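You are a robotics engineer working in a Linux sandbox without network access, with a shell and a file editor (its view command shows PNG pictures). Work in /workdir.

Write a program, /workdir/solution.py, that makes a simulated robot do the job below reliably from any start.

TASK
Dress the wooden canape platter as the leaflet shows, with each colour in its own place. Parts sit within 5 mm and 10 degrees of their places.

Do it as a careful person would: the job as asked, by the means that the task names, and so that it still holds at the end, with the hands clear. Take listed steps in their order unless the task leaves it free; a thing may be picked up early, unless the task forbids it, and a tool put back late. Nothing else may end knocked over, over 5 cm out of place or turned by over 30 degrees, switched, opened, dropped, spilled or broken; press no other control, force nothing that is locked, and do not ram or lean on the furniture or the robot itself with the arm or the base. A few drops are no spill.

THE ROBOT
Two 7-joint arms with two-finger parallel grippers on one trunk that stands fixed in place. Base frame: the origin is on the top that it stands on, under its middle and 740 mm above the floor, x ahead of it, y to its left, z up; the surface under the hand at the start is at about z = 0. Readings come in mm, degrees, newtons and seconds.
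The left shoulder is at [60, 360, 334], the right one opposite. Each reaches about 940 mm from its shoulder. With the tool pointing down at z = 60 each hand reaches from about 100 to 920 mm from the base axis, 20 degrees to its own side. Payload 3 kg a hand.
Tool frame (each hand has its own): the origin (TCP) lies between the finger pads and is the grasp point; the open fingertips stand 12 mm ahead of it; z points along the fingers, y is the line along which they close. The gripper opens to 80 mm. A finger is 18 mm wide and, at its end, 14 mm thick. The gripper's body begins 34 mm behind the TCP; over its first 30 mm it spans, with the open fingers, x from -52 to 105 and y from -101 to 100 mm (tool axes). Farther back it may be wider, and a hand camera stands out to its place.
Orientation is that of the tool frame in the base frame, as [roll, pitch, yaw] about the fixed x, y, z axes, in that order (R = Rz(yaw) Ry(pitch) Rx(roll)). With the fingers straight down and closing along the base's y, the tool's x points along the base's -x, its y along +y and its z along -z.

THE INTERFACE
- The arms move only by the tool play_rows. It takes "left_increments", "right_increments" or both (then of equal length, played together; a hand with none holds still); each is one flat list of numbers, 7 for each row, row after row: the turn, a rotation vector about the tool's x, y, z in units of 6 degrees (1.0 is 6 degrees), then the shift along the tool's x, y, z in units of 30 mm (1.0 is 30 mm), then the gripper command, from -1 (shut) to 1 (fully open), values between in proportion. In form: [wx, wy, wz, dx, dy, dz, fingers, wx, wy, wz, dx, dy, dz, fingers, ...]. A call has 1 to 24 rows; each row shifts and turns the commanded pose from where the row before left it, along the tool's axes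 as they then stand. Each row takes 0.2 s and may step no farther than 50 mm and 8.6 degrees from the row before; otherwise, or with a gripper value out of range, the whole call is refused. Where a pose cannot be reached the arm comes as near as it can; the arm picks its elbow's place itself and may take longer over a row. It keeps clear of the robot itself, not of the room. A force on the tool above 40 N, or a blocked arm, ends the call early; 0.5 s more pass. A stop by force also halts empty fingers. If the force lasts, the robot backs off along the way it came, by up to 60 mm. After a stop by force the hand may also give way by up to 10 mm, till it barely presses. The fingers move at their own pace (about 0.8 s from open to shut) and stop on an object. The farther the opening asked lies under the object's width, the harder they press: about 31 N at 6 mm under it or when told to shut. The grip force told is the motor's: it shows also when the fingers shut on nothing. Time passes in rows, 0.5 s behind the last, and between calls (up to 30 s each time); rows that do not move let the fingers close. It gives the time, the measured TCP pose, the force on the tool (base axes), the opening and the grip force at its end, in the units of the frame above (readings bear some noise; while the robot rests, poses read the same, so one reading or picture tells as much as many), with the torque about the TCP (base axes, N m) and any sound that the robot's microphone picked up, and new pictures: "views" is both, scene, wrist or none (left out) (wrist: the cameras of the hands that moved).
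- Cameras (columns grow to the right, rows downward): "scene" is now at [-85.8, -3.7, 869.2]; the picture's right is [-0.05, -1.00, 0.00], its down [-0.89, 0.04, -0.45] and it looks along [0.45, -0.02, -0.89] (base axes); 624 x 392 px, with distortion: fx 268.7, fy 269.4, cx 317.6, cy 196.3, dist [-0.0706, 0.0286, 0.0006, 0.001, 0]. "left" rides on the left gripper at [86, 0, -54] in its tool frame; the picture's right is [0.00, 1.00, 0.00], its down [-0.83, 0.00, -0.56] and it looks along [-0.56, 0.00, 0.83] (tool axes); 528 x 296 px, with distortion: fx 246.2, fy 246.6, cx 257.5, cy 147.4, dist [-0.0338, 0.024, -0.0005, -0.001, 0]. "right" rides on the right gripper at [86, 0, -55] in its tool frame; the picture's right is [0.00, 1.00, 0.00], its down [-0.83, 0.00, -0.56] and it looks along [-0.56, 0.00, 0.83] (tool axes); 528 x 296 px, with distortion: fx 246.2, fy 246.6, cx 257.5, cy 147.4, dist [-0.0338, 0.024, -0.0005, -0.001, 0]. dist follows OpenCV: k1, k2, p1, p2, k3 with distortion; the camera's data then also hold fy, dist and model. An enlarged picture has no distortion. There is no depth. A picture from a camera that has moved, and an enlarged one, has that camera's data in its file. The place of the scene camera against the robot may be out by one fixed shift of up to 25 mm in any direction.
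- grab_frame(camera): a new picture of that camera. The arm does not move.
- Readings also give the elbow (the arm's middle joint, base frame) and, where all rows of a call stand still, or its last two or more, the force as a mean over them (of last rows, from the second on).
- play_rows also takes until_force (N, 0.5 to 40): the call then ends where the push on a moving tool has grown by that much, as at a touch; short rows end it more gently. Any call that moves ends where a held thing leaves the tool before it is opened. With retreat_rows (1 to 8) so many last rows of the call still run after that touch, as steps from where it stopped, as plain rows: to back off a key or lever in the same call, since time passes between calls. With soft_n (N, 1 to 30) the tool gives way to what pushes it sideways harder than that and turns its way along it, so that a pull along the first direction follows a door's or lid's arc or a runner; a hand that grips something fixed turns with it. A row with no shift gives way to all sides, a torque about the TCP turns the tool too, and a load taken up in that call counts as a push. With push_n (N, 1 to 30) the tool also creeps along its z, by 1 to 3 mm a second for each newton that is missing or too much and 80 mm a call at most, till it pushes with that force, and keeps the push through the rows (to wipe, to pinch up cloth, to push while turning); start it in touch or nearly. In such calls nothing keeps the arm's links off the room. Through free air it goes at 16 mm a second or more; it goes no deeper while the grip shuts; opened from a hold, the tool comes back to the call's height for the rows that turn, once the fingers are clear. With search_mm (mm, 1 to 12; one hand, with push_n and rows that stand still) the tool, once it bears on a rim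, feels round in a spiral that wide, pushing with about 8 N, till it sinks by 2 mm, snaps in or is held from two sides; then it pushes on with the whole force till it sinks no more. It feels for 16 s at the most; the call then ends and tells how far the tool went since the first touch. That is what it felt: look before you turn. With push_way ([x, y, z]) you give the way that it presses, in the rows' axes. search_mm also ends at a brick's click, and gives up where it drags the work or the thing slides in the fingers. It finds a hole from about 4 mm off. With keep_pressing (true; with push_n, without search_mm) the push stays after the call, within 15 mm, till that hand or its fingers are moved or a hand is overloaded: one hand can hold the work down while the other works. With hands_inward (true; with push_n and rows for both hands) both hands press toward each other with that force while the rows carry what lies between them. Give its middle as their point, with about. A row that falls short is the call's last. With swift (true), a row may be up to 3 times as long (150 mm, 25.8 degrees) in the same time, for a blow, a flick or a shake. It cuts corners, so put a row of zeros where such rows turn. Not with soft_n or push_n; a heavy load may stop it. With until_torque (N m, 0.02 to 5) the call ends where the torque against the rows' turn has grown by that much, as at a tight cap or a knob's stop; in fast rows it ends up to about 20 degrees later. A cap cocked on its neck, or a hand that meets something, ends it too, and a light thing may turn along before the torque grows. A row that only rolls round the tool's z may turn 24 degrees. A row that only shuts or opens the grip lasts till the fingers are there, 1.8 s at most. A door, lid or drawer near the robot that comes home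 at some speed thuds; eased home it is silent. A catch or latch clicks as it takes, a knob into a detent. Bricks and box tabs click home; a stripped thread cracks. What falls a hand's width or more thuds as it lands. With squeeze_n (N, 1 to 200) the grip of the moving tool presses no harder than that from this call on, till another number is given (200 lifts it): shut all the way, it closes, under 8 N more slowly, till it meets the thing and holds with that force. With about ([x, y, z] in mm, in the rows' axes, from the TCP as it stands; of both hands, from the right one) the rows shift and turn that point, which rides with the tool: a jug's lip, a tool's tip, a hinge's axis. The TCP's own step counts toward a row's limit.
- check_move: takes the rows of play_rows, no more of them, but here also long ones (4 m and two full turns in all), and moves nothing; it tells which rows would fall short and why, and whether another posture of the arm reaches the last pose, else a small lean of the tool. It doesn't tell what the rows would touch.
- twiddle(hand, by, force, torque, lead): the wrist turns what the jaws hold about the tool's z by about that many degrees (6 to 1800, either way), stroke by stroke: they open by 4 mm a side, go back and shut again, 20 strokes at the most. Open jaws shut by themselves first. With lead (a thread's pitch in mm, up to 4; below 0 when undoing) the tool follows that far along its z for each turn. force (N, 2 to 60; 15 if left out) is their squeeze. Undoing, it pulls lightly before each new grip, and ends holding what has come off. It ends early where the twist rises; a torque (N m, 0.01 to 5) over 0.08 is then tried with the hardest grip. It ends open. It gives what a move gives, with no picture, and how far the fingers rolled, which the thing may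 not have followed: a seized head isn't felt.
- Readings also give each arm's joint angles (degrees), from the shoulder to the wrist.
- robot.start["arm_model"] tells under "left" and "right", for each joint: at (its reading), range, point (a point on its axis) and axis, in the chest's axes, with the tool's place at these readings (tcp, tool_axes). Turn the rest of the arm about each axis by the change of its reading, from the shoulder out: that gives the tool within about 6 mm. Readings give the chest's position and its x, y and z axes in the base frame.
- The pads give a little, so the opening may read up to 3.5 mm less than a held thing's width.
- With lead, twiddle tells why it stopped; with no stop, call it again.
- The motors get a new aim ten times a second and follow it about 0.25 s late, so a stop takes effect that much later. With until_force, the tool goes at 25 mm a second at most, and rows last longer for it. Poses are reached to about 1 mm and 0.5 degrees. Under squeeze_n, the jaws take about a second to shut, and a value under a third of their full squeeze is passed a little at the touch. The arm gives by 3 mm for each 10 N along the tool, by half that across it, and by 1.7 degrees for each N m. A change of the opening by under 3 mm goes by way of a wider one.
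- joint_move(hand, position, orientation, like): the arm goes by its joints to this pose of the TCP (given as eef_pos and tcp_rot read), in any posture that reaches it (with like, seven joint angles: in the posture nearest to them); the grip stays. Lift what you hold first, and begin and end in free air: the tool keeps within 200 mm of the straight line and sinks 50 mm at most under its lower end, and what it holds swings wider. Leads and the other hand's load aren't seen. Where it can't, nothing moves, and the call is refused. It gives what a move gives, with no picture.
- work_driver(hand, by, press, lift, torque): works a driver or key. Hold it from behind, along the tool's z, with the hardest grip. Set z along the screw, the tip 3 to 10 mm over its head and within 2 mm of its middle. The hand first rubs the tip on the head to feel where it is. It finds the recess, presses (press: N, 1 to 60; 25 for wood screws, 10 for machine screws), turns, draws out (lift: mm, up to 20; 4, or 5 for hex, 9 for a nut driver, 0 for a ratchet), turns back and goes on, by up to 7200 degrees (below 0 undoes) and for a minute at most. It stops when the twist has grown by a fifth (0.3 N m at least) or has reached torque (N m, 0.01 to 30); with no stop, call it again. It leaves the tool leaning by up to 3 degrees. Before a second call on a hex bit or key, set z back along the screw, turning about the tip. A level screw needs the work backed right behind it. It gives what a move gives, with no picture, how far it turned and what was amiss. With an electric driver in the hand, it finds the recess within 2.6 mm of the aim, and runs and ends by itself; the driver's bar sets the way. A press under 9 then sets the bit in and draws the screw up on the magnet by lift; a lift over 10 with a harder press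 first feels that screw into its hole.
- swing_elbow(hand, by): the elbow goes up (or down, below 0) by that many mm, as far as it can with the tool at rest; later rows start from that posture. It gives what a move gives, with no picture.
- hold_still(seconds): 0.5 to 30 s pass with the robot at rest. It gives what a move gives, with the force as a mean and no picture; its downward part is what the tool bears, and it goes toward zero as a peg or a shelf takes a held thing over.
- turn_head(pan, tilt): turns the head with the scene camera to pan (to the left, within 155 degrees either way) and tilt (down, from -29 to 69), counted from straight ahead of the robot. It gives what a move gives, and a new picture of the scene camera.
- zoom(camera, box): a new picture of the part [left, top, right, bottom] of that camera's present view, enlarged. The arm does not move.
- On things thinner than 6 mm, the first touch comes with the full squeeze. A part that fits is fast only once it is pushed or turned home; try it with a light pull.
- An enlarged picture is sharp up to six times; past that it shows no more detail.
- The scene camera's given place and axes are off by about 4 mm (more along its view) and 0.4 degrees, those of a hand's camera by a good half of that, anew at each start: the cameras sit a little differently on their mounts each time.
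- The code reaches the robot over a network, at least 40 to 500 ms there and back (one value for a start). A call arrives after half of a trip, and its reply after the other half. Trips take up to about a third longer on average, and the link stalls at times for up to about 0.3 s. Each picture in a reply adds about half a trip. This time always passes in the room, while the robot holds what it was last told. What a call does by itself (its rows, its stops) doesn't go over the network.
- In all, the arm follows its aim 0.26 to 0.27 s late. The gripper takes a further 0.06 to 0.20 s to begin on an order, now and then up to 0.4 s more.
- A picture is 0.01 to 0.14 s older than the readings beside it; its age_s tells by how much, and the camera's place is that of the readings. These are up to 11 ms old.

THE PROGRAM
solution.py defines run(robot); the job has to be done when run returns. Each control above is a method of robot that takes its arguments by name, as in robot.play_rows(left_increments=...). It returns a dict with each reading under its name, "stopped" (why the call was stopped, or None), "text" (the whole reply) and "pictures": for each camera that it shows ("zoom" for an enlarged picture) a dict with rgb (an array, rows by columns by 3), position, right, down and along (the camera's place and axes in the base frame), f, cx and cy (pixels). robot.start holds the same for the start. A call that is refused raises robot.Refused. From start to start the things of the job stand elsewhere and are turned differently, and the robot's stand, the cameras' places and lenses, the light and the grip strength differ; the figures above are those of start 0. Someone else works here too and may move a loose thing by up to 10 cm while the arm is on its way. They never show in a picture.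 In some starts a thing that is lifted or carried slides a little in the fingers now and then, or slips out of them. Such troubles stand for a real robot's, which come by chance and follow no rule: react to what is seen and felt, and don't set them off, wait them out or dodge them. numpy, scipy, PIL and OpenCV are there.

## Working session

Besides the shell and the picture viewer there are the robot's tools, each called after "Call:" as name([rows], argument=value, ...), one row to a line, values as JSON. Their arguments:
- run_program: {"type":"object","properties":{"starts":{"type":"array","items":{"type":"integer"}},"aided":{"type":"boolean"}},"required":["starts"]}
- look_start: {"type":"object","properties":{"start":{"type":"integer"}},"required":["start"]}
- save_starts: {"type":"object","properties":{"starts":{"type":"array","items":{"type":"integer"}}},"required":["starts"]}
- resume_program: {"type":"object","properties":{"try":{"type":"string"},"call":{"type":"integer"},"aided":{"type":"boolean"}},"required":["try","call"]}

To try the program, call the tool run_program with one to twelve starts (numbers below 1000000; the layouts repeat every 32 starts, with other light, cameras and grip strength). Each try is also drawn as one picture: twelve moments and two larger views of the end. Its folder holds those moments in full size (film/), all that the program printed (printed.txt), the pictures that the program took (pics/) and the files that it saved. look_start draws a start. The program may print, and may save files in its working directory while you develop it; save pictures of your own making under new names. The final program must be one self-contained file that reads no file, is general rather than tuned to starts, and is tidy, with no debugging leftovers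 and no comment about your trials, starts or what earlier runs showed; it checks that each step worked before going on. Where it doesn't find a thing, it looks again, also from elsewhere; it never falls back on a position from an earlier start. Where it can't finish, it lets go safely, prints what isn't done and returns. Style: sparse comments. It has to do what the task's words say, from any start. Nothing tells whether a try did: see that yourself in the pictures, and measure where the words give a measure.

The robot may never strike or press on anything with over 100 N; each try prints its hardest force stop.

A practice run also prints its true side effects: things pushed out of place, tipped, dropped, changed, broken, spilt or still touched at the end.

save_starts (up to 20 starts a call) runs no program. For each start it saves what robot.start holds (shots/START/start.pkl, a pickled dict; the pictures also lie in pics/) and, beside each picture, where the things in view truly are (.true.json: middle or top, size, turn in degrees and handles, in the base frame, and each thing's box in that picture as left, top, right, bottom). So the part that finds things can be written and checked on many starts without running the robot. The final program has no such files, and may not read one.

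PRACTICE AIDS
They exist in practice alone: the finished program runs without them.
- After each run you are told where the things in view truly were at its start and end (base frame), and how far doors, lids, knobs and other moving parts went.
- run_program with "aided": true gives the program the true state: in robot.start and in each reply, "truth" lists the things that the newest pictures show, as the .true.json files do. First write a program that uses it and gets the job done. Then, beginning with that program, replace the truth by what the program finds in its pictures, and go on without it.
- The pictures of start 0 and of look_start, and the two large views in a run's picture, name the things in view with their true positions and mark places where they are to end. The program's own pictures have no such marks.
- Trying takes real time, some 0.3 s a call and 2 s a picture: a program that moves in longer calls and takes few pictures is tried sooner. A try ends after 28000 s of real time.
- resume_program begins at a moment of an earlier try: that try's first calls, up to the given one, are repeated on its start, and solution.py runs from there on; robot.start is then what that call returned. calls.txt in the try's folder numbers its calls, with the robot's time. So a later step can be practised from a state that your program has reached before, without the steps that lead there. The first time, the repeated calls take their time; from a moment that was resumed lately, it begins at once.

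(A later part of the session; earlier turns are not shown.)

View /workdir/tmp/g.png

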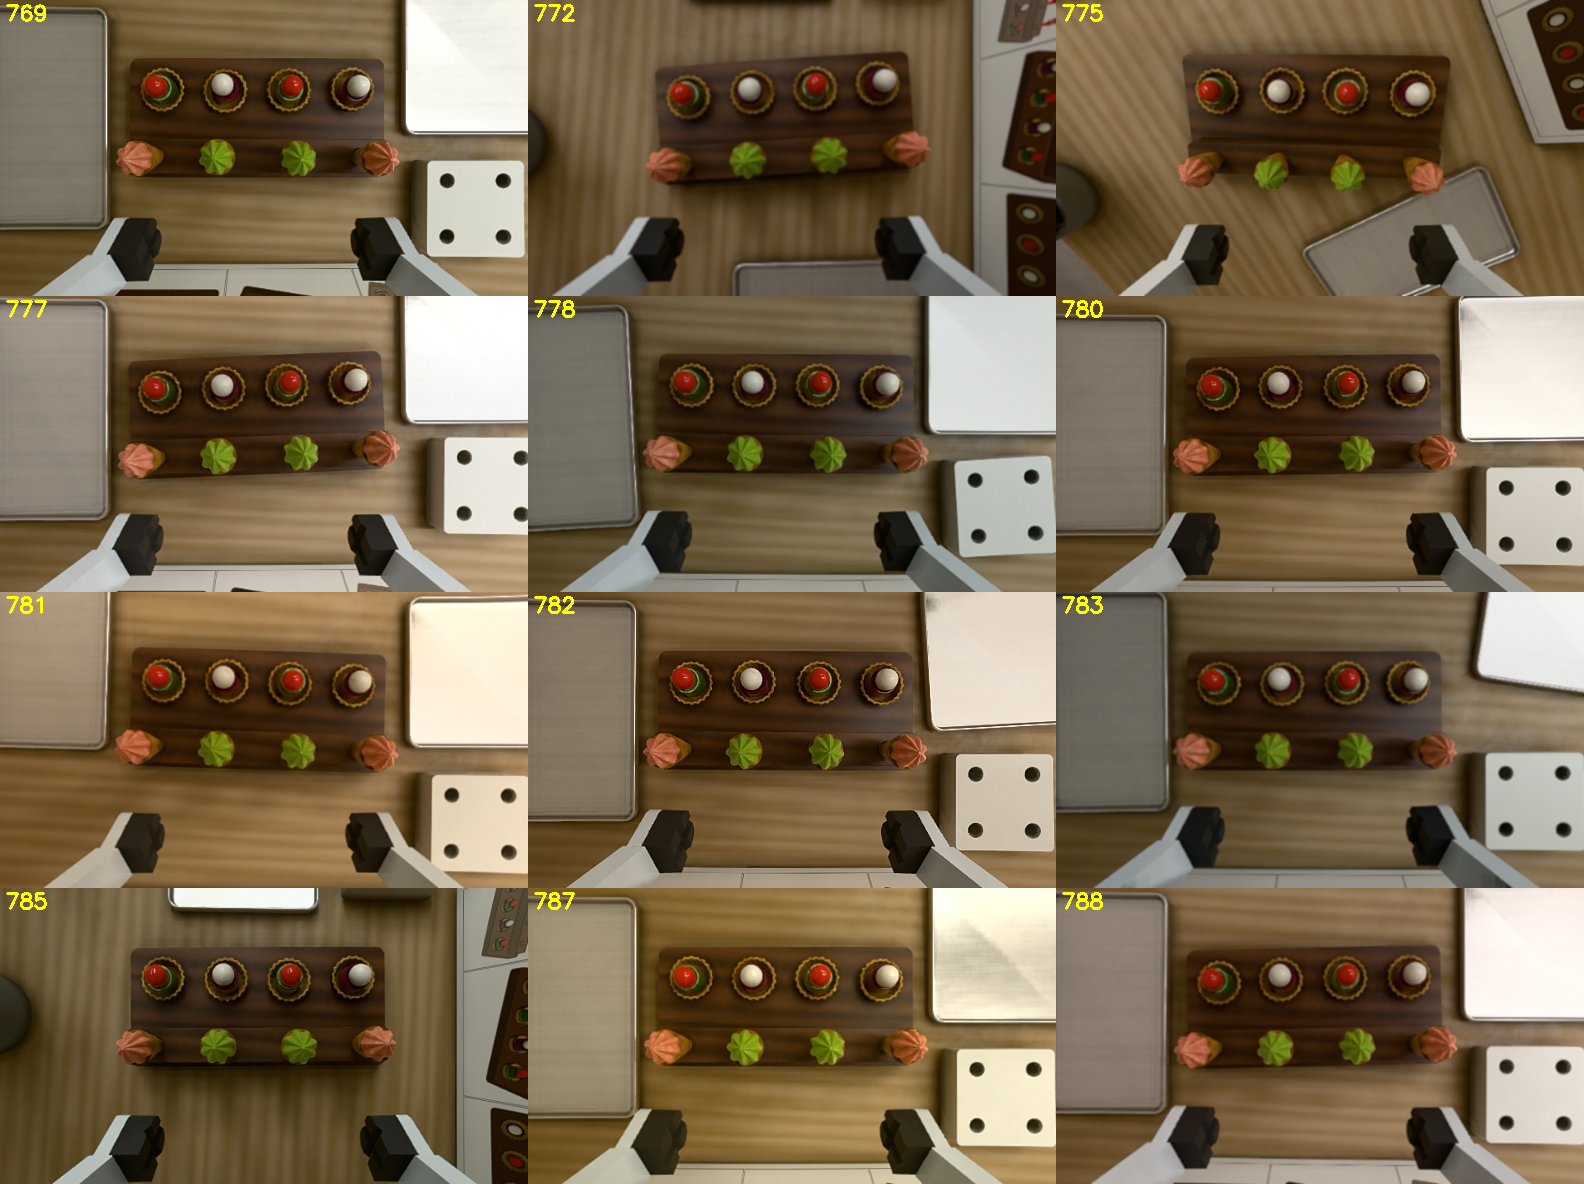

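Call:
run_program(starts=[789,791,792,794,795,797,798,799,773,784,770,776])

```text
start 789: the program ran to its end; ended at 931 s after 436 calls; force stops 0; side effects: none; picture: runs/050_start789/film.png
truly, at the start (base frame, mm): canape platter middle [390.0, 0.0, 24.0], turned -90.0 degrees; tart shell middle [98.0, 78.0, 8.0], turned -22.0 degrees; beetroot cup middle [222.0, -164.0, 11.0], turned 86.0 degrees; mozzarella pearl middle [270.0, -41.0, 11.0], turned 60.0 degrees; salmon cone middle [686.0, 309.0, 11.0], turned -69.0 degrees; tart shell middle [381.0, 256.0, 12.0], turned 100.0 degrees; cucumber cup middle [296.0, -291.0, 15.0], turned -164.0 degrees; cherry tomato middle [193.0, -336.0, 11.0], turned 165.0 degrees; avocado cone middle [272.0, 131.0, 11.0], turned -99.0 degrees; tart shell middle [195.0, 5.0, 8.0], turned -22.0 degrees; beetroot cup middle [244.0, -241.0, 11.0], turned 29.0 degrees; mozzarella pearl middle [367.0, -286.0, 15.0], turned 92.0 degrees; avocado cone middle [472.0, 343.0, 11.0], turned -134.0 degrees; tart shell middle [508.0, 125.0, 8.0], turned 133.0 degrees; cucumber cup middle [281.0, 66.0, 11.0], turned -137.0 degrees; cherry tomato middle [532.0, -402.0, 11.0], turned -20.0 degrees
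truly, at the end (base frame, mm): canape platter middle [390.0, 0.0, 24.0], turned -90.0 degrees; tart shell middle [361.0, -36.0, 23.0], turned 8.0 degrees; beetroot cup middle [360.0, 108.0, 30.0], turned 128.0 degrees; mozzarella pearl middle [360.0, 107.0, 47.0], turned 79.0 degrees; salmon cone middle [434.0, -108.0, 67.0], turned -141.0 degrees; tart shell middle [358.0, -108.0, 23.0], turned 68.0 degrees; cucumber cup middle [360.0, -107.0, 30.0], turned -133.0 degrees; cherry tomato middle [361.0, 36.0, 47.0], turned 145.0 degrees; avocado cone middle [434.0, 36.0, 67.0], turned -140.0 degrees; tart shell middle [360.0, 36.0, 23.0], turned 3.0 degrees; beetroot cup middle [359.0, -37.0, 30.0], turned 50.0 degrees; mozzarella pearl middle [359.0, -36.0, 47.0], turned 116.0 degrees; avocado cone middle [434.0, -37.0, 67.0], turned -106.0 degrees; tart shell middle [360.0, 108.0, 23.0], turned 102.0 degrees; cucumber cup middle [361.0, 37.0, 30.0], turned -116.0 degrees; cherry tomato middle [361.0, -108.0, 47.0], turned 21.0 degrees
The platter is dressed.

start 791: the program ran to its end; ended at 1124 s after 504 calls; force stops 0; side effects: none; picture: runs/050_start791/film.png
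truly, at the start (base frame, mm): canape platter middle [378.0, -94.0, 24.0], turned -96.0 degrees; tart shell middle [114.0, 34.0, 8.0], turned 73.0 degrees; beetroot cup middle [462.0, -512.0, 11.0], turned 71.0 degrees; mozzarella pearl middle [186.0, -214.0, 11.0], turned 0.0 degrees; salmon cone middle [667.0, 221.0, 11.0], turned -155.0 degrees; tart shell middle [175.0, -82.0, 8.0], turned 7.0 degrees; cucumber cup middle [562.0, -448.0, 11.0], turned -59.0 degrees; cherry tomato middle [102.0, -250.0, 11.0], turned 104.0 degrees; avocado cone middle [479.0, 222.0, 11.0], turned -97.0 degrees; tart shell middle [151.0, 245.0, 8.0], turned 102.0 degrees; beetroot cup middle [256.0, -80.0, 11.0], turned 167.0 degrees; mozzarella pearl middle [307.0, -510.0, 11.0], turned 123.0 degrees; avocado cone middle [342.0, 297.0, 16.0], turned -158.0 degrees; tart shell middle [513.0, -52.0, 8.0], turned 98.0 degrees; cucumber cup middle [513.0, -122.0, 11.0], turned 129.0 degrees; cherry tomato middle [249.0, -175.0, 11.0], turned -174.0 degrees
truly, at the end (base frame, mm): canape platter middle [378.0, -94.0, 24.0], turned -96.0 degrees; tart shell middle [346.0, -126.0, 23.0], turned 73.0 degrees; beetroot cup middle [345.0, -127.0, 30.0], turned 143.0 degrees; mozzarella pearl middle [359.0, 17.0, 47.0], turned 31.0 degrees; salmon cone middle [434.0, 9.0, 67.0], turned -53.0 degrees; tart shell middle [352.0, -56.0, 23.0], turned -3.0 degrees; cucumber cup middle [337.0, -198.0, 30.0], turned -20.0 degrees; cherry tomato middle [336.0, -198.0, 47.0], turned 95.0 degrees; avocado cone middle [418.0, -135.0, 67.0], turned 44.0 degrees; tart shell middle [337.0, -197.0, 23.0], turned 170.0 degrees; beetroot cup middle [360.0, 17.0, 30.0], turned 149.0 degrees; mozzarella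 pearl middle [346.0, -127.0, 47.0], turned 173.0 degrees; avocado cone middle [426.0, -63.0, 67.0], turned -13.0 degrees; tart shell middle [359.0, 19.0, 23.0], turned 128.0 degrees; cucumber cup middle [352.0, -56.0, 30.0], turned 147.0 degrees; cherry tomato middle [352.0, -55.0, 47.0], turned -152.0 degrees
the cucumber slipped out of the fingers
The platter is dressed.

start 792: the program ran to its end; ended at 914 s after 435 calls; force stops 0; side effects: none; picture: runs/050_start792/film.png
truly, at the start (base frame, mm): canape platter middle [263.0, -6.0, 24.0], turned 166.0 degrees; tart shell middle [277.0, 399.0, 8.0], turned -172.0 degrees; beetroot cup middle [487.0, -272.0, 15.0], turned -24.0 degrees; mozzarella pearl middle [340.0, -413.0, 11.0], turned 137.0 degrees; salmon cone middle [489.0, 175.0, 11.0], turned 82.0 degrees; tart shell middle [293.0, 261.0, 12.0], turned -155.0 degrees; cucumber cup middle [651.0, -298.0, 11.0], turned -171.0 degrees; cherry tomato middle [514.0, -117.0, 11.0], turned -131.0 degrees; avocado cone middle [491.0, 86.0, 11.0], turned 34.0 degrees; tart shell middle [145.0, 211.0, 8.0], turned 120.0 degrees; beetroot cup middle [411.0, -275.0, 15.0], turned -111.0 degrees; mozzarella pearl middle [275.0, -377.0, 11.0], turned 34.0 degrees; avocado cone middle [531.0, -9.0, 11.0], turned -15.0 degrees; tart shell middle [413.0, 152.0, 8.0], turned -178.0 degrees; cucumber cup middle [436.0, -383.0, 11.0], turned 36.0 degrees; cherry tomato middle [203.0, -259.0, 11.0], turned 98.0 degrees
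truly, at the end (base frame, mm): canape platter middle [263.0, -6.0, 24.0], turned 166.0 degrees; tart shell middle [166.0, 51.0, 23.0], turned -92.0 degrees; beetroot cup middle [236.0, 33.0, 30.0], turned 65.0 degrees; mozzarella pearl middle [237.0, 33.0, 47.0], turned -153.0 degrees; salmon cone middle [148.0, -20.0, 67.0], turned 31.0 degrees; tart shell middle [304.0, 14.0, 23.0], turned -156.0 degrees; cucumber cup middle [167.0, 51.0, 30.0], turned -75.0 degrees; cherry tomato middle [305.0, 16.0, 47.0], turned -81.0 degrees; avocado cone middle [288.0, -57.0, 67.0], turned 152.0 degrees; tart shell middle [236.0, 34.0, 23.0], turned -166.0 degrees; beetroot cup middle [376.0, -4.0, 30.0], turned -78.0 degrees; mozzarella pearl middle [375.0, -3.0, 47.0], turned 66.0 degrees; avocado cone middle [217.0, -39.0, 67.0], turned 155.0 degrees; tart shell middle [375.0, -3.0, 23.0], turned -180.0 degrees; cucumber cup middle [306.0, 16.0, 30.0], turned 104.0 degrees; cherry tomato middle [167.0, 51.0, 47.0], turned 118.0 degrees
The platter is dressed.

start 794: the program ran to its end; ended at 1110 s after 524 calls; force stops 0; side effects: none; picture: runs/050_start794/film.png
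truly, at the start (base frame, mm): canape platter middle [390.0, 50.0, 24.0], turned -90.0 degrees; tart shell middle [324.0, 283.0, 12.0], turned 89.0 degrees; beetroot cup middle [357.0, -321.0, 11.0], turned 56.0 degrees; mozzarella pearl middle [247.0, 82.0, 11.0], turned 160.0 degrees; salmon cone middle [504.0, 92.0, 11.0], turned 13.0 degrees; tart shell middle [185.0, 234.0, 8.0], turned -39.0 degrees; cucumber cup middle [576.0, -203.0, 11.0], turned 141.0 degrees; cherry tomato middle [219.0, -102.0, 11.0], turned -165.0 degrees; avocado cone middle [608.0, 322.0, 11.0], turned 150.0 degrees; tart shell middle [316.0, 387.0, 12.0], turned 4.0 degrees; beetroot cup middle [491.0, -59.0, 11.0], turned 87.0 degrees; mozzarella pearl middle [260.0, -56.0, 11.0], turned -93.0 degrees; avocado cone middle [545.0, 229.0, 17.0], turned -79.0 degrees; tart shell middle [520.0, 153.0, 8.0], turned 177.0 degrees; cucumber cup middle [165.0, -37.0, 11.0], turned 112.0 degrees; cherry tomato middle [542.0, -93.0, 11.0], turned -49.0 degrees
truly, at the end (base frame, mm): canape platter middle [390.0, 50.0, 24.0], turned -90.0 degrees; tart shell middle [361.0, 157.0, 23.0], turned 83.0 degrees; beetroot cup middle [361.0, 158.0, 30.0], turned 75.0 degrees; mozzarella pearl middle [361.0, 158.0, 47.0], turned 131.0 degrees; salmon cone middle [434.0, -59.0, 67.0], turned -142.0 degrees; tart shell middle [360.0, 14.0, 23.0], turned 0.0 degrees; cucumber cup middle [359.0, -58.0, 30.0], turned 167.0 degrees; cherry tomato middle [360.0, 86.0, 47.0], turned 178.0 degrees; avocado cone middle [434.0, 86.0, 67.0], turned -37.0 degrees; tart shell middle [361.0, -57.0, 23.0], turned 127.0 degrees; beetroot cup middle [359.0, 14.0, 30.0], turned 116.0 degrees; mozzarella pearl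 middle [360.0, 15.0, 47.0], turned -113.0 degrees; avocado cone middle [434.0, 15.0, 67.0], turned 124.0 degrees; tart shell middle [359.0, 86.0, 23.0], turned -163.0 degrees; cucumber cup middle [361.0, 86.0, 30.0], turned 104.0 degrees; cherry tomato middle [360.0, -58.0, 47.0], turned -35.0 degrees
the beetroot is no longer where it was
the fingers do not get down to the avocado
The platter is dressed.

start 795: the program ran to its end; ended at 987 s after 470 calls; force stops 0; side effects: none; picture: runs/050_start795/film.png
truly, at the start (base frame, mm): canape platter middle [370.0, -97.0, 24.0], turned -94.0 degrees; tart shell middle [183.0, 256.0, 8.0], turned 157.0 degrees; beetroot cup middle [175.0, -177.0, 11.0], turned 91.0 degrees; mozzarella pearl middle [251.0, -177.0, 11.0], turned 107.0 degrees; salmon cone middle [477.0, 276.0, 11.0], turned 96.0 degrees; tart shell middle [187.0, -14.0, 8.0], turned 72.0 degrees; cucumber cup middle [492.0, -16.0, 11.0], turned -115.0 degrees; cherry tomato middle [434.0, -529.0, 11.0], turned 133.0 degrees; avocado cone middle [712.0, 229.0, 11.0], turned -94.0 degrees; tart shell middle [280.0, 124.0, 12.0], turned -178.0 degrees; beetroot cup middle [387.0, -358.0, 15.0], turned 158.0 degrees; avocado cone middle [532.0, -104.0, 11.0], turned -108.0 degrees; tart shell middle [353.0, 290.0, 8.0], turned 64.0 degrees; cucumber cup middle [312.0, -411.0, 15.0], turned 134.0 degrees; cherry tomato middle [543.0, -222.0, 11.0], turned 88.0 degrees; salmon cone middle [605.0, 178.0, 11.0], turned 12.0 degrees
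truly, at the end (base frame, mm): canape platter middle [370.0, -97.0, 24.0], turned -94.0 degrees; tart shell middle [338.0, -131.0, 23.0], turned -125.0 degrees; beetroot cup middle [348.0, 12.0, 30.0], turned 135.0 degrees; mozzarella pearl middle [349.0, 12.0, 47.0], turned 129.0 degrees; salmon cone middle [406.0, -209.0, 67.0], turned -156.0 degrees; tart shell middle [343.0, -59.0, 23.0], turned 78.0 degrees; cucumber cup middle [344.0, -59.0, 30.0], turned -137.0 degrees; cherry tomato middle [331.0, -204.0, 47.0], turned 177.0 degrees; avocado cone middle [411.0, -136.0, 67.0], turned 177.0 degrees; tart shell middle [348.0, 12.0, 23.0], turned 169.0 degrees; beetroot cup middle [337.0, -131.0, 30.0], turned 147.0 degrees; mozzarella pearl middle [337.0, -131.0, 47.0], turned 96.0 degrees; avocado cone middle [417.0, -65.0, 67.0], turned -132.0 degrees; tart shell middle [334.0, -202.0, 23.0], turned -166.0 degrees; cucumber cup middle [332.0, -203.0, 30.0], turned 172.0 degrees; cherry tomato middle [343.0, -59.0, 47.0], turned 85.0 degrees
The platter is dressed.

start 797: the program ran to its end; ended at 942 s after 440 calls; force stops 0; side effects: none; picture: runs/050_start797/film.png
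truly, at the start (base frame, mm): canape platter middle [380.0, -11.0, 24.0], turned -90.0 degrees; tart shell middle [217.0, 138.0, 8.0], turned -89.0 degrees; beetroot cup middle [215.0, 11.0, 11.0], turned -15.0 degrees; mozzarella pearl middle [186.0, -275.0, 11.0], turned -71.0 degrees; salmon cone middle [562.0, 375.0, 11.0], turned 85.0 degrees; tart shell middle [122.0, 182.0, 8.0], turned 63.0 degrees; cucumber cup middle [218.0, -108.0, 11.0], turned 62.0 degrees; cherry tomato middle [415.0, -420.0, 11.0], turned 91.0 degrees; avocado cone middle [307.0, 393.0, 15.0], turned 132.0 degrees; tart shell middle [263.0, 245.0, 12.0], turned -78.0 degrees; beetroot cup middle [139.0, -121.0, 11.0], turned 80.0 degrees; mozzarella pearl middle [632.0, -263.0, 11.0], turned -37.0 degrees; avocado cone middle [413.0, 391.0, 16.0], turned 150.0 degrees; tart shell middle [268.0, 326.0, 12.0], turned 175.0 degrees; cucumber cup middle [488.0, -52.0, 11.0], turned 108.0 degrees; cherry tomato middle [493.0, -387.0, 11.0], turned 12.0 degrees
truly, at the end (base frame, mm): canape platter middle [380.0, -11.0, 24.0], turned -90.0 degrees; tart shell middle [349.0, 97.0, 23.0], turned -117.0 degrees; beetroot cup middle [349.0, 98.0, 30.0], turned -32.0 degrees; mozzarella pearl middle [349.0, 98.0, 47.0], turned -172.0 degrees; salmon cone middle [424.0, -119.0, 67.0], turned -117.0 degrees; tart shell middle [351.0, -48.0, 23.0], turned 50.0 degrees; cucumber cup middle [349.0, -119.0, 30.0], turned 105.0 degrees; cherry tomato middle [350.0, -119.0, 47.0], turned 101.0 degrees; avocado cone middle [425.0, -47.0, 67.0], turned -127.0 degrees; tart shell middle [349.0, 25.0, 23.0], turned -40.0 degrees; beetroot cup middle [349.0, -47.0, 30.0], turned 128.0 degrees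; mozzarella pearl middle [349.0, -48.0, 47.0], turned 36.0 degrees; avocado cone middle [423.0, 25.0, 67.0], turned 105.0 degrees; tart shell middle [351.0, -118.0, 23.0], turned -26.0 degrees; cucumber cup middle [350.0, 25.0, 30.0], turned 146.0 degrees; cherry tomato middle [350.0, 25.0, 47.0], turned 79.0 degrees
The platter is dressed.

start 798: the program ran to its end; ended at 1117 s after 475 calls; force stops 0; side effects: none; picture: runs/050_start798/film.png
truly, at the start (base frame, mm): canape platter middle [390.0, 0.0, 24.0], turned -90.0 degrees; tart shell middle [193.0, -83.0, 8.0], turned -61.0 degrees; beetroot cup middle [275.0, -15.0, 11.0], turned -167.0 degrees; mozzarella pearl middle [286.0, -426.0, 11.0], turned -43.0 degrees; salmon cone middle [207.0, 97.0, 11.0], turned 154.0 degrees; tart shell middle [255.0, 409.0, 8.0], turned -91.0 degrees; cucumber cup middle [344.0, -300.0, 15.0], turned 51.0 degrees; cherry tomato middle [534.0, -138.0, 11.0], turned 10.0 degrees; avocado cone middle [650.0, 291.0, 11.0], turned -85.0 degrees; tart shell middle [567.0, 358.0, 8.0], turned 131.0 degrees; beetroot cup middle [281.0, -149.0, 11.0], turned 46.0 degrees; mozzarella pearl middle [165.0, -161.0, 11.0], turned -135.0 degrees; avocado cone middle [498.0, 86.0, 11.0], turned -167.0 degrees; tart shell middle [510.0, 0.0, 8.0], turned 51.0 degrees; cucumber cup middle [615.0, -253.0, 11.0], turned -75.0 degrees; cherry tomato middle [544.0, -79.0, 11.0], turned 94.0 degrees
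truly, at the end (base frame, mm): canape platter middle [390.0, 0.0, 24.0], turned -90.0 degrees; tart shell middle [361.0, 36.0, 23.0], turned -63.0 degrees; beetroot cup middle [360.0, 107.0, 30.0], turned -156.0 degrees; mozzarella pearl middle [361.0, -37.0, 47.0], turned -94.0 degrees; salmon cone middle [434.0, -109.0, 67.0], turned -114.0 degrees; tart shell middle [359.0, -108.0, 23.0], turned 78.0 degrees; cucumber cup middle [360.0, 37.0, 30.0], turned 102.0 degrees; cherry tomato middle [359.0, -108.0, 47.0], turned -1.0 degrees; avocado cone middle [435.0, -36.0, 67.0], turned -143.0 degrees; tart shell middle [361.0, -36.0, 23.0], turned 59.0 degrees; beetroot cup middle [361.0, -37.0, 30.0], turned 24.0 degrees; mozzarella pearl middle [361.0, 107.0, 47.0], turned -88.0 degrees; avocado cone middle [434.0, 36.0, 67.0], turned -25.0 degrees; tart shell middle [361.0, 107.0, 23.0], turned 40.0 degrees; cucumber cup middle [360.0, -108.0, 30.0], turned -5.0 degrees; cherry tomato middle [361.0, 37.0, 47.0], turned 74.0 degrees
The platter is dressed.

start 799: the program ran to its end; ended at 1409 s after 549 calls; force stops 0; side effects: none; picture: runs/050_start799/film.png
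truly, at the start (base frame, mm): canape platter middle [273.0, -158.0, 24.0], turned 0.0 degrees; tart shell middle [597.0, 265.0, 8.0], turned 177.0 degrees; beetroot cup middle [299.0, -28.0, 11.0], turned -148.0 degrees; mozzarella pearl middle [327.0, -526.0, 11.0], turned 131.0 degrees; salmon cone middle [413.0, -11.0, 11.0], turned 49.0 degrees; tart shell middle [531.0, -49.0, 8.0], turned 42.0 degrees; cucumber cup middle [380.0, -300.0, 15.0], turned -109.0 degrees; cherry tomato middle [180.0, -370.0, 11.0], turned 96.0 degrees; avocado cone middle [319.0, 206.0, 16.0], turned 128.0 degrees; tart shell middle [229.0, 281.0, 8.0], turned -29.0 degrees; beetroot cup middle [481.0, -194.0, 11.0], turned -86.0 degrees; mozzarella pearl middle [207.0, -319.0, 11.0], turned 135.0 degrees; avocado cone middle [675.0, 177.0, 11.0], turned 29.0 degrees; tart shell middle [255.0, 148.0, 12.0], turned 134.0 degrees; cucumber cup middle [551.0, -352.0, 11.0], turned 3.0 degrees; cherry tomato middle [481.0, -252.0, 11.0], turned -5.0 degrees
truly, at the end (base frame, mm): canape platter middle [273.0, -158.0, 24.0], turned 0.0 degrees; tart shell middle [382.0, -187.0, 23.0], turned 132.0 degrees; beetroot cup middle [310.0, -187.0, 30.0], turned -156.0 degrees; mozzarella pearl middle [310.0, -188.0, 47.0], turned -168.0 degrees; salmon cone middle [164.0, -114.0, 67.0], turned -64.0 degrees; tart shell middle [238.0, -188.0, 23.0], turned 15.0 degrees; cucumber cup middle [237.0, -190.0, 30.0], turned -128.0 degrees; cherry tomato middle [381.0, -186.0, 47.0], turned 89.0 degrees; avocado cone middle [237.0, -114.0, 67.0], turned -75.0 degrees; tart shell middle [310.0, -188.0, 23.0], turned -9.0 degrees; beetroot cup middle [166.0, -190.0, 30.0], turned -96.0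 degrees; mozzarella pearl middle [166.0, -189.0, 47.0], turned 117.0 degrees; avocado cone middle [308.0, -114.0, 67.0], turned -44.0 degrees; tart shell middle [165.0, -190.0, 23.0], turned 133.0 degrees; cucumber cup middle [381.0, -186.0, 30.0], turned 71.0 degrees; cherry tomato middle [237.0, -189.0, 47.0], turned -45.0 degrees
the beetroot was not caught
joint_move was refused: it found no way there; nothing moved
the avocado does not go into its place
there is no free way
The platter is dressed.

start 773: the program ran to its end; ended at 893 s after 447 calls; force stops 0; side effects: none; picture: runs/050_start773/film.png
truly, at the start (base frame, mm): canape platter middle [390.0, 0.0, 24.0], turned -90.0 degrees; tart shell middle [420.0, 404.0, 8.0], turned -97.0 degrees; beetroot cup middle [476.0, -292.0, 15.0], turned 133.0 degrees; mozzarella pearl middle [501.0, -21.0, 11.0], turned 80.0 degrees; salmon cone middle [506.0, 352.0, 11.0], turned -177.0 degrees; tart shell middle [153.0, 143.0, 8.0], turned -110.0 degrees; cucumber cup middle [194.0, -265.0, 11.0], turned 165.0 degrees; cherry tomato middle [172.0, -16.0, 11.0], turned -32.0 degrees; avocado cone middle [623.0, 269.0, 11.0], turned 147.0 degrees; tart shell middle [118.0, 252.0, 8.0], turned -96.0 degrees; beetroot cup middle [380.0, -420.0, 11.0], turned 134.0 degrees; mozzarella pearl middle [528.0, -66.0, 11.0], turned -18.0 degrees; avocado cone middle [537.0, 151.0, 11.0], turned -61.0 degrees; tart shell middle [271.0, 13.0, 8.0], turned 153.0 degrees; cucumber cup middle [525.0, 49.0, 11.0], turned 59.0 degrees; cherry tomato middle [249.0, -134.0, 11.0], turned 10.0 degrees
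truly, at the end (base frame, mm): canape platter middle [390.0, 0.0, 24.0], turned -90.0 degrees; tart shell middle [361.0, -108.0, 23.0], turned 167.0 degrees; beetroot cup middle [359.0, 107.0, 30.0], turned 175.0 degrees; mozzarella pearl middle [360.0, 108.0, 47.0], turned 78.0 degrees; salmon cone middle [434.0, 108.0, 67.0], turned -25.0 degrees; tart shell middle [360.0, 35.0, 23.0], turned -123.0 degrees; cucumber cup middle [360.0, -108.0, 30.0], turned 164.0 degrees; cherry tomato middle [358.0, 37.0, 47.0], turned -18.0 degrees; avocado cone middle [434.0, -36.0, 67.0], turned -151.0 degrees; tart shell middle [360.0, -36.0, 23.0], turned -45.0 degrees; beetroot cup middle [360.0, -37.0, 30.0], turned -175.0 degrees; mozzarella pearl middle [361.0, -36.0, 47.0], turned -40.0 degrees; avocado cone middle [434.0, 36.0, 67.0], turned -154.0 degrees; tart shell middle [360.0, 107.0, 23.0], turned 170.0 degrees; cucumber cup middle [358.0, 37.0, 30.0], turned 44.0 degrees; cherry tomato middle [361.0, -108.0, 47.0], turned 20.0 degrees
The platter is dressed.

start 784: the program ran to its end; ended at 1287 s after 515 calls; force stops 0; side effects: none; picture: runs/050_start784/film.png
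truly, at the start (base frame, mm): canape platter middle [390.0, -100.0, 24.0], turned -90.0 degrees; tart shell middle [105.0, -3.0, 8.0], turned -117.0 degrees; beetroot cup middle [338.0, -386.0, 15.0], turned 112.0 degrees; mozzarella pearl middle [268.0, -101.0, 11.0], turned -37.0 degrees; salmon cone middle [656.0, 120.0, 11.0], turned 173.0 degrees; tart shell middle [420.0, 298.0, 8.0], turned 174.0 degrees; cucumber cup middle [512.0, -67.0, 11.0], turned -66.0 degrees; cherry tomato middle [283.0, -194.0, 11.0], turned 33.0 degrees; avocado cone middle [553.0, 248.0, 11.0], turned 92.0 degrees; tart shell middle [285.0, 232.0, 12.0], turned 23.0 degrees; beetroot cup middle [399.0, -462.0, 11.0], turned 115.0 degrees; mozzarella pearl middle [516.0, -129.0, 11.0], turned -151.0 degrees; avocado cone middle [438.0, 221.0, 16.0], turned 114.0 degrees; tart shell middle [244.0, -34.0, 8.0], turned -75.0 degrees; cucumber cup middle [189.0, -211.0, 11.0], turned -22.0 degrees; cherry tomato middle [505.0, -220.0, 11.0], turned 176.0 degrees
truly, at the end (base frame, mm): canape platter middle [390.0, -100.0, 24.0], turned -90.0 degrees; tart shell middle [360.0, -63.0, 23.0], turned -42.0 degrees; beetroot cup middle [361.0, 8.0, 30.0], turned 162.0 degrees; mozzarella pearl middle [361.0, 8.0, 47.0], turned -15.0 degrees; salmon cone middle [435.0, 8.0, 67.0], turned 87.0 degrees; tart shell middle [361.0, -207.0, 23.0], turned 155.0 degrees; cucumber cup middle [360.0, -64.0, 30.0], turned -30.0 degrees; cherry tomato middle [360.0, -64.0, 47.0], turned 48.0 degrees; avocado cone middle [434.0, -136.0, 67.0], turned -93.0 degrees; tart shell middle [361.0, -135.0, 23.0], turned -24.0 degrees; beetroot cup middle [360.0, -136.0, 30.0], turned -175.0 degrees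; mozzarella pearl middle [360.0, -137.0, 47.0], turned -162.0 degrees; avocado cone middle [434.0, -63.0, 67.0], turned -140.0 degrees; tart shell middle [361.0, 8.0, 23.0], turned -40.0 degrees; cucumber cup middle [360.0, -208.0, 30.0], turned -53.0 degrees; cherry tomato middle [360.0, -208.0, 47.0], turned 155.0 degrees
the cucumber slipped out of the fingers
the avocado slipped out of the fingers
The platter is dressed.

start 770: the program ran to its end; ended at 406 s after 201 calls; force stops 0; side effects: none; picture: runs/050_start770/film.png
truly, at the start (base frame, mm): canape platter middle [390.0, -100.0, 24.0], turned -90.0 degrees; tart shell middle [326.0, 145.0, 12.0], turned -34.0 degrees; beetroot cup middle [580.0, -372.0, 11.0], turned 58.0 degrees; mozzarella pearl middle [175.0, -177.0, 11.0], turned 156.0 degrees; salmon cone middle [505.0, 47.0, 11.0], turned 90.0 degrees; tart shell middle [166.0, -70.0, 8.0], turned 113.0 degrees; cucumber cup middle [492.0, -508.0, 11.0], turned -53.0 degrees; cherry tomato middle [509.0, -103.0, 11.0], turned -2.0 degrees; avocado cone middle [365.0, 318.0, 11.0], turned -23.0 degrees; tart shell middle [614.0, 182.0, 8.0], turned 171.0 degrees; beetroot cup middle [258.0, -106.0, 11.0], turned -17.0 degrees; mozzarella pearl middle [300.0, -495.0, 11.0], turned 33.0 degrees; avocado cone middle [505.0, -45.0, 11.0], turned 95.0 degrees; tart shell middle [511.0, 267.0, 8.0], turned 93.0 degrees; cucumber cup middle [529.0, -183.0, 11.0], turned -131.0 degrees; cherry tomato middle [545.0, -234.0, 11.0], turned -95.0 degrees
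truly, at the end (base frame, mm): canape platter middle [390.0, -100.0, 24.0], turned -90.0 degrees; tart shell middle [360.0, 8.0, 23.0], turned -48.0 degrees; beetroot cup middle [580.0, -372.0, 11.0], turned 58.0 degrees; mozzarella pearl middle [175.0, -177.0, 11.0], turned 156.0 degrees; salmon cone middle [505.0, 47.0, 11.0], turned 90.0 degrees; tart shell middle [361.0, -63.0, 23.0], turned 112.0 degrees; cucumber cup middle [492.0, -508.0, 11.0], turned -53.0 degrees; cherry tomato middle [509.0, -103.0, 11.0], turned -2.0 degrees; avocado cone middle [365.0, 318.0, 11.0], turned -23.0 degrees; tart shell middle [643.0, 205.0, 8.0], turned 40.0 degrees; beetroot cup middle [258.0, -106.0, 11.0], turned -17.0 degrees; mozzarella pearl middle [300.0, -495.0, 11.0], turned 33.0 degrees; avocado cone middle [505.0, -45.0, 11.0], turned 95.0 degrees; tart shell middle [361.0, -136.0, 23.0], turned 89.0 degrees; cucumber cup middle [529.0, -183.0, 11.0], turned -131.0 degrees; cherry tomato middle [545.0, -234.0, 11.0], turned -95.0 degrees
the tart slipped out of the fingers
the tart has gone from its place
the tart has gone from its place
the tart has gone from its place
the tart has gone from its place
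the tart has gone from its place
the tart has gone from its place
the tart has gone from its place
the tart has gone from its place
the tart has gone from its place
the tart has gone from its place
the tart has gone from its place
the tart has gone from its place
the tart has gone from its place
the tart has gone from its place
the tart has gone from its place
the tart has gone from its place
the tart has gone from its place
the tart has gone from its place
Giving up: the tart cannot be put in its place
Not done: the platter lacks tart, beetroot, cucumber, beetroot, cucumber, mozzarella, tomato, mozzarella, tomato, salmon, avocado, avocado, salmon.

start 776: the program ran to its end; ended at 1079 s after 489 calls; force stops 0; side effects: none; picture: runs/050_start776/film.png
truly, at the start (base frame, mm): canape platter middle [370.0, -106.0, 24.0], turned -179.0 degrees; tart shell middle [151.0, 174.0, 8.0], turned -49.0 degrees; beetroot cup middle [383.0, -484.0, 11.0], turned 81.0 degrees; mozzarella pearl middle [366.0, -230.0, 11.0], turned -31.0 degrees; salmon cone middle [580.0, 236.0, 11.0], turned -112.0 degrees; tart shell middle [138.0, 81.0, 8.0], turned 144.0 degrees; cucumber cup middle [117.0, -233.0, 11.0], turned -125.0 degrees; cherry tomato middle [420.0, -390.0, 15.0], turned 90.0 degrees; avocado cone middle [421.0, 304.0, 11.0], turned -50.0 degrees; tart shell middle [289.0, 144.0, 12.0], turned 111.0 degrees; beetroot cup middle [565.0, -449.0, 11.0], turned -37.0 degrees; mozzarella pearl middle [435.0, -501.0, 11.0], turned -29.0 degrees; avocado cone middle [277.0, 44.0, 15.0], turned -31.0 degrees; tart shell middle [616.0, 121.0, 8.0], turned 2.0 degrees; cherry tomato middle [519.0, -209.0, 11.0], turned -110.0 degrees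; salmon cone middle [481.0, -1.0, 11.0], turned -25.0 degrees
truly, at the end (base frame, mm): canape platter middle [370.0, -106.0, 24.0], turned -179.0 degrees; tart shell middle [333.0, -77.0, 23.0], turned -75.0 degrees; beetroot cup middle [334.0, -76.0, 30.0], turned 159.0 degrees; mozzarella pearl middle [478.0, -76.0, 47.0], turned -14.0 degrees; salmon cone middle [262.0, -152.0, 67.0], turned -142.0 degrees; tart shell middle [263.0, -78.0, 23.0], turned 153.0 degrees; cucumber cup middle [404.0, -77.0, 30.0], turned -158.0 degrees; cherry tomato middle [261.0, -77.0, 47.0], turned -172.0 degrees; avocado cone middle [335.0, -150.0, 67.0], turned 42.0 degrees; tart shell middle [405.0, -77.0, 23.0], turned 120.0 degrees; beetroot cup middle [477.0, -76.0, 30.0], turned 18.0 degrees; mozzarella pearl middle [334.0, -75.0, 47.0], turned 40.0 degrees; avocado cone middle [406.0, -150.0, 67.0], turned -172.0 degrees; tart shell middle [477.0, -75.0, 23.0], turned -23.0 degrees; cucumber cup middle [262.0, -77.0, 30.0], turned -17.0 degrees; cherry tomato middle [405.0, -76.0, 47.0], turned -107.0 degrees
the tart is no longer where it was
the salmon slipped out of the fingers
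The platter is dressed.
```

```bash
cd /workdir && tail -75 runs/050_start770/calls.txt | cut -c1-200; ls runs/050_start770/pics/*.png | tail -45; cat src/z_dev.py; cat tmp/dev.py tmp/sub.py tmp/w.py tmp/sv.py
```

```text
127 244.7 s joint_move
128 246.8 s joint_move
129 248.5 s joint_move
130 250.2 s joint_move
131 250.4 s grab_frame
132 253.2 s joint_move
133 253.4 s grab_frame
134 258.4 s joint_move
135 258.5 s grab_frame
136 262.3 s joint_move
137 262.5 s grab_frame
138 267.5 s joint_move
139 267.7 s grab_frame
140 270.6 s joint_move
141 270.8 s grab_frame
142 276.5 s joint_move
143 276.7 s grab_frame
144 280.3 s joint_move
145 280.5 s grab_frame
146 285.9 s joint_move
147 286.1 s grab_frame
148 289.0 s joint_move
149 289.1 s grab_frame
150 294.0 s joint_move
151 294.1 s grab_frame
152 297.1 s joint_move
153 297.3 s grab_frame
154 302.8 s joint_move
155 302.9 s grab_frame
156 306.6 s joint_move
157 306.8 s grab_frame
158 318.3 s joint_move
159 319.3 s joint_move
160 319.4 s grab_frame
161 323.5 s joint_move
162 325.7 s joint_move
163 325.9 s grab_frame
164 329.6 s joint_move
165 329.8 s grab_frame
166 333.6 s joint_move
167 333.8 s grab_frame
168 336.5 s joint_move
169 336.7 s grab_frame
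170 341.1 s joint_move
171 341.2 s grab_frame
172 344.3 s joint_move
173 344.4 s grab_frame
174 350.4 s joint_move
175 350.5 s grab_frame
176 354.3 s joint_move
177 354.5 s grab_frame
178 360.4 s joint_move
179 360.5 s grab_frame
180 364.3 s joint_move
181 364.5 s grab_frame
182 370.0 s joint_move
183 370.2 s grab_frame
184 373.9 s joint_move
185 374.1 s grab_frame
186 378.6 s joint_move
187 378.8 s grab_frame
188 381.8 s joint_move
189 382.0 s grab_frame
190 386.4 s joint_move
191 386.6 s grab_frame
192 389.6 s joint_move
193 389.8 s grab_frame
194 394.4 s joint_move
195 394.5 s grab_frame
196 397.3 s joint_move
197 397.5 s grab_frame
198 401.7 s joint_move
199 401.8 s grab_frame
200 404.6 s joint_move
201 406.3 s joint_move
runs/050_start770/pics/086_right.png
runs/050_start770/pics/090_right.png
runs/050_start770/pics/100_right.png
runs/050_start770/pics/108_right.png
runs/050_start770/pics/113_right.png
runs/050_start770/pics/117_right.png
runs/050_start770/pics/130_right.png
runs/050_start770/pics/133_right.png
runs/050_start770/pics/136_right.png
runs/050_start770/pics/148_right.png
runs/050_start770/pics/156_right.png
runs/050_start770/pics/161_left.png
runs/050_start770/pics/164_left.png
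runs/050_start770/pics/166_left.png
runs/050_start770/pics/168_left.png
runs/050_start770/pics/171_left.png
runs/050_start770/pics/173_left.png
runs/050_start770/pics/175_left.png
runs/050_start770/pics/177_left.png
runs/050_start770/pics/180_left.png
runs/050_start770/pics/182_left.png
runs/050_start770/pics/184_left.png
runs/050_start770/pics/186_left.png
runs/050_start770/pics/189_left.png
runs/050_start770/pics/191_left.png
runs/050_start770/pics/195_left.png
runs/050_start770/pics/198_left.png
runs/050_start770/pics/200_left.png
runs/050_start770/pics/202_left.png
runs/050_start770/pics/205_left.png
runs/050_start770/pics/207_left.png
runs/050_start770/pics/209_left.png
runs/050_start770/pics/211_left.png
runs/050_start770/pics/214_left.png
runs/050_start770/pics/216_left.png
runs/050_start770/pics/218_left.png
runs/050_start770/pics/220_left.png
runs/050_start770/pics/223_left.png
runs/050_start770/pics/225_left.png
runs/050_start770/pics/227_left.png
runs/050_start770/pics/229_left.png
runs/050_start770/pics/231_left.png
runs/050_start770/pics/234_left.png
runs/050_start770/pics/236_left.png
runs/050_start770/pics/238_left.png


import pickle, time, traceback
np.set_printoptions(precision=1, suppress=True, linewidth=200)
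LOG, LINES, JOB, T0 = [], [], [], time.time()
KIND = {'tart shell': 'tart', 'beetroot cup': 'beetroot', 'cucumber cup': 'cucumber', 'mozzarella pearl': 'mozzarella', 'cherry tomato': 'tomato', 'salmon cone': 'salmon', 'avocado cone': 'avocado'}
_print = print
def log(*a):
    LINES.append(f"[{JOB[0].link.state['clock']:.0f}s v{len(LOG) - 1}] " + " ".join(str(x) for x in a) if JOB else str(a))
def print(*a):
    log("PRINT", *a); _print(*a)
def _dev_view(self):
    reply = self.link.robot.grab_frame(camera=self.name)
    picture = reply["pictures"][self.name]
    view = View(picture, self.pose, self.opening, self.mount, self.tint)
    if self.tint is None:
        self.tint = view.tint
    if LOG: LOG[-1]["open"] = np.packbits(LOG[-1].pop("view").open > 0)
    LOG.append(dict(pic={k: v for k, v in picture.items() if k != "rgb"}, hand=self.name, r={k: v for k, v in self.link.state.items() if k not in ("pictures", "arm_model")}, truth=reply.get("truth"), mount=self.mount, tint=self.tint, view=view, notes=[]))
    return view
Hand.view = _dev_view
_call = Link.call
def _dev_call(self, control, **a):
    try:
        s = _call(self, control, **a)
    except Trouble as e:
        log("REFUSED", str(e)[:12], np.round(self.state[a["hand"] + "_joint angles"]) if "like" in a else "", np.round(a.get("like", 0)), np.round(a.get("position", 0))); raise
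    if time.time() - T0 > 9000: raise RuntimeError("dev time limit")
    if control == "joint_move":
        d = np.array(self.state[a["hand"] + "_joint angles"]) - a["like"]
        if np.abs(d).max() > 8 and abs(d[0] + d[2]) + np.abs(d[3:]).max() > 8: log("posture", a["hand"], np.round(a["like"]), np.round(d))
    if s and "as was asked" not in s: log("stopped", control, s[:150])
    if "short" in self.state["text"]: log("short", control, [l for l in self.state["text"].split("\n") if "short" in l][0][:200])
    return s
Link.call = _dev_call
_init = Job.__init__
def _dev_init(self, robot):
    _init(self, robot); JOB.append(self)
Job.__init__ = _dev_init
def _true(part):
    T = [t for t in LOG[-1]["truth"] or [] if KIND.get(t["name"]) == part.kind]
    if not T: return None
    t = min(T, key=lambda t: length(part.middle - t["centre"]))
    return t
def _cmp(part):
    t = _true(part)
    return "" if t is None or length(part.middle - t["centre"]) > 60 else f"err {part.middle - t['centre']} true tilt {t.get('tilt')} yaw {t.get('yaw')}"
def _ty(part): return f"tilt {angle(part.axis, UP):.1f} yaw {np.degrees(np.arctan2(part.axis[1], part.axis[0])):.1f}"
def note(what, *a):
    if what in ("hover", "held", "placed"):
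        part = a[0]; extra = ""
        LOG[-1]["notes"].append((what, part.kind, part.foot, part.axis))
        if what == "held":
            p, R = a[2].pose; prior = a[2].held.moved(R, p)
            LOG[-1]["notes"].append(("prior", part.kind, prior.foot, prior.axis))
            extra = f"| shift(tool) {(part.middle - prior.middle) @ R} prior {_ty(prior)} {_cmp(prior)[:24]} open {a[2].opening} s0 {a[3]:.2f}"
        if what == "placed": extra = f"| off {part.middle - a[2].middle}"
        log(what, part.kind, LOG[-1]["hand"], part.middle, _ty(part), f"score {part.score:.2f}", _cmp(part), extra)
    elif what == "stock":
        log("platter", a[0].platter, [(t["centre"], t["yaw"]) for e in LOG for t in e["truth"] or [] if "platter" in t["name"]][-1:])
        for p in a[0].loose: log("  stock", p.kind, p.middle, _ty(p), f"{p.score:.2f} {p.seen_from:.0f}")
    else:
        log(what, *a)
_run = run
def run(robot):
    t0 = time.time()
    try:
        _run(robot)
    except Exception:
        _print(traceback.format_exc()[-700:]); log(traceback.format_exc())
    finally:
        log("real", round(time.time() - t0), "cpu", round(time.process_time()), "MB", __import__("resource").getrusage(0).ru_maxrss // 1024)
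        open("log.txt", "w").write("\n".join(LINES) + "\n")
        LOG[-1]["open"] = np.packbits(LOG[-1].pop("view").open > 0)
        w = JOB[0].world
        pickle.dump(dict(log=LOG, room=(w.back, w.right, w.leaflets, w.platter), wood=w.wood, trays=w.from_tray, clutter=w.from_clutter), open("out.pkl", "wb"))
import glob, pickle, sys, time, json
exec(compile(''.join(open(_f).read() for _f in sorted(glob.glob('/workdir/src/[a-y]_*.py'))),'/workdir/solution.py','exec'))
from PIL import Image
np.set_printoptions(precision=2,suppress=True,linewidth=200)
def toolof(r,h): return (np.array(r[h+'_eef_pos']),Rotation.from_euler('xyz',r[h+'_tcp_rot'],degrees=True).as_matrix())
def mkview(e,h,mount=None,tint=None):
    r=e['r']; tool=toolof(r,h)
    if 'rgb' not in e['pic']: e['pic']['rgb']=np.array(Image.open(e['file']).convert('RGB'))
    if mount is None: mount=camera_mount(e['pic'],tool,r[h+'_opening'])
    v=View(e['pic'],tool,r[h+'_opening'],mount,tint); v.rgb=e['pic']['rgb']; v.mount=mount; return v
def sheet(ims,cols,name='/workdir/tmp/g.png'):
    h=max(i.shape[0] for i in ims); w=max(i.shape[1] for i in ims); W=np.zeros((h*((len(ims)+cols-1)//cols),w*cols,3),np.uint8)
    for k,i in enumerate(ims): W[h*(k//cols):h*(k//cols)+i.shape[0],w*(k%cols):w*(k%cols)+i.shape[1]]=i if i.ndim==3 else i[...,None]
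    Image.fromarray(W).save(name)
def dots(im,v,pieces,sc=1,col=(0,255,255),off=(0,0)):
    for P,T,I,k in pieces:
        for p,t in zip(v.project(P),T):
            if t.any() and abs(p).max()<5000: cv2.circle(im,(int((p[0]+.5-off[0])*sc),int((p[1]+.5-off[1])*sc)),1,col,-1)
def text(im,s,at=(3,12),col=(0,255,255)): cv2.putText(im,str(s),(int(at[0]),int(at[1])),cv2.FONT_HERSHEY_SIMPLEX,0.4,col,1)
KIND={'tart shell':'tart','beetroot cup':'beetroot','cucumber cup':'cucumber','mozzarella pearl':'mozzarella','cherry tomato':'tomato','salmon cone':'salmon','avocado cone':'avocado'}
def rawlog(run):
    o=pickle.load(open(f'/workdir/runs/{run}/out.pkl','rb'))
    fs=sorted([f for f in glob.glob(f'/workdir/runs/{run}/pics/*.png') if 'zoom' not in f],key=lambda f:int(f.split('/')[-1].split('_')[0]))
    for e,f in zip(o['log'][::-1],fs[::-1]): e['file']=f
    return o
def load(run,only=None):
    o=rawlog(run); V=[]
    for e in (o['log'] if only is None else [o['log'][i] for i in only if i<len(o['log'])]):
        v=mkview(e,e['hand'],e['mount'],e['tint']); v.open=unpack(e); v.truth=e['truth'] or []; v.e=e; V.append(v)
    w=World(*o['room'])
    return o,V,w
def alltruth(V):
    T={}
    for v in V:
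        for t in v.truth: T[t['name'],tuple(t['centre'])]=t
    return list(T.values())
def crop(v,c,half=60,size=150):
    p=v.project(np.array(c,float)); r=half*246/length(v.position-c); sc=size/(2*r)
    M=np.array([[sc,0,(0.5-(p[0]-r))*sc-.5],[0,sc,(0.5-(p[1]-r))*sc-.5]]); 
    return cv2.warpAffine(v.rgb,M,(size,size),flags=cv2.INTER_CUBIC),sc,(p[0]-r,p[1]-r)
def truepart(t):
    k=KIND[t['name']]; c=np.array(t['centre'],float); ax=UP.copy()
    if SHAPE[k]=='cone' and t['tilt']>20: ax=np.sin(np.radians(t['tilt']))*heading(t['yaw'])+np.cos(np.radians(t['tilt']))*UP
    p=Part(k,c,ax); p.foot=c-ax*p.profile[-1,0]/2; return p
def hullmask(v,p,lo=-1,hi=100,shrink=0):
    pr=p.profile; hs=np.unique(np.clip(np.r_[pr[:,0],lo,hi],max(lo,pr[0,0]),min(hi,pr[-1,0]))); rs=np.interp(hs,*pr.T)
    P=np.vstack([ring(24)*r+h*UP for h,r in zip(hs,rs)])@swing(UP,p.axis).T+p.foot
    m=np.zeros(v.open.shape,np.uint8)
    if ((P-v.position)@v.axes[:,2]).min()>30: cv2.fillConvexPoly(m,cv2.convexHull((v.project(P)*8).round().astype(np.int32)),1,shift=3)
    if shrink>0: m=cv2.erode(m,np.ones((2*shrink+1,)*2,np.uint8))
    if shrink<0: m=cv2.dilate(m,np.ones((-2*shrink+1,)*2,np.uint8))
    return (m>0)&(v.open>0)
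def note(*a): pass
def unpack(e): return (e['open'] if e['open'].ndim==2 else np.unpackbits(e['open']).reshape(296,528)).astype(np.float32)
def layout_truth(n):
    T={}
    for f in glob.glob(f'/workdir/shots/{n%32}/**/*.true.json',recursive=True):
        j=json.load(open(f))
        for t in (j if isinstance(j,list) else j.get('things',[])): T[t['name'],tuple(t.get('centre',()))]=t
    return [t for t in T.values() if 'centre' in t]
def sub(p,a,b):
    p='/workdir/src/'+p; s=open(p).read(); assert s.count(a)==1,(p,a,s.count(a)); open(p,'w').write(s.replace(a,b))
def between(p,a,b,new):
    p='/workdir/src/'+p; s=open(p).read(); i=s.index(a); j=s.index(b,i) if b else len(s); open(p,'w').write(s[:i]+new+s[j:])
exec(open('/workdir/tmp/dev.py').read())
ST=pickle.load(open('/workdir/shots/0/start.pkl','rb')); ARM={h:Arm(ST,h) for h in('left','right')}
def world_of(run):
    o=rawlog(run); w=World(*o['room']); w.wood,w.from_tray,w.from_clutter=o['wood'],o['trays'],o['clutter']
    if w.from_clutter.min()>-2.5: w.from_tray,w.from_clutter=w.grid.distance(w.from_tray<=0),w.grid.distance(w.from_clutter<=0)
    return o,w
def handler(w,h): return Handler(w,ARM[h],ARM['left' if h=='right' else 'right'],PARKED)
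# python tmp/sv.py run:idx,idx ...   shows views with noted outlines
exec(open('/workdir/tmp/dev.py').read())
ims=[]
for a in sys.argv[1:]:
    run,idx=a.split(':'); o=rawlog(run)
    for i in idx.split(','):
        e=o['log'][int(i)]; v=mkview(e,e['hand'],e['mount'],e['tint']); im=v.rgb.copy()
        g=np.clip(110/np.median(im),1,2); im=np.clip(im*g,0,255).astype(np.uint8)
        im[(cv2.Canny(unpack(e).astype(np.uint8)*255,50,100)>0)]=(0,0,255)
        for what,kind,foot,axis in e.get('notes',[]):
            for P,T,I,k in part_outline(Part(kind,foot,axis),v):
                for p,t in zip(v.project(P),T):
                    if t.any() and 0<=p[0]<527 and 0<=p[1]<295: cv2.circle(im,(int(p[0]+.5),int(p[1]+.5)),1,(255,0,255) if what=='prior' else (0,255,255),-1)
        text(im,f'{run} {i} {e["hand"]}'); ims.append(im)
sheet(ims,3 if len(ims)>4 else 2)
```

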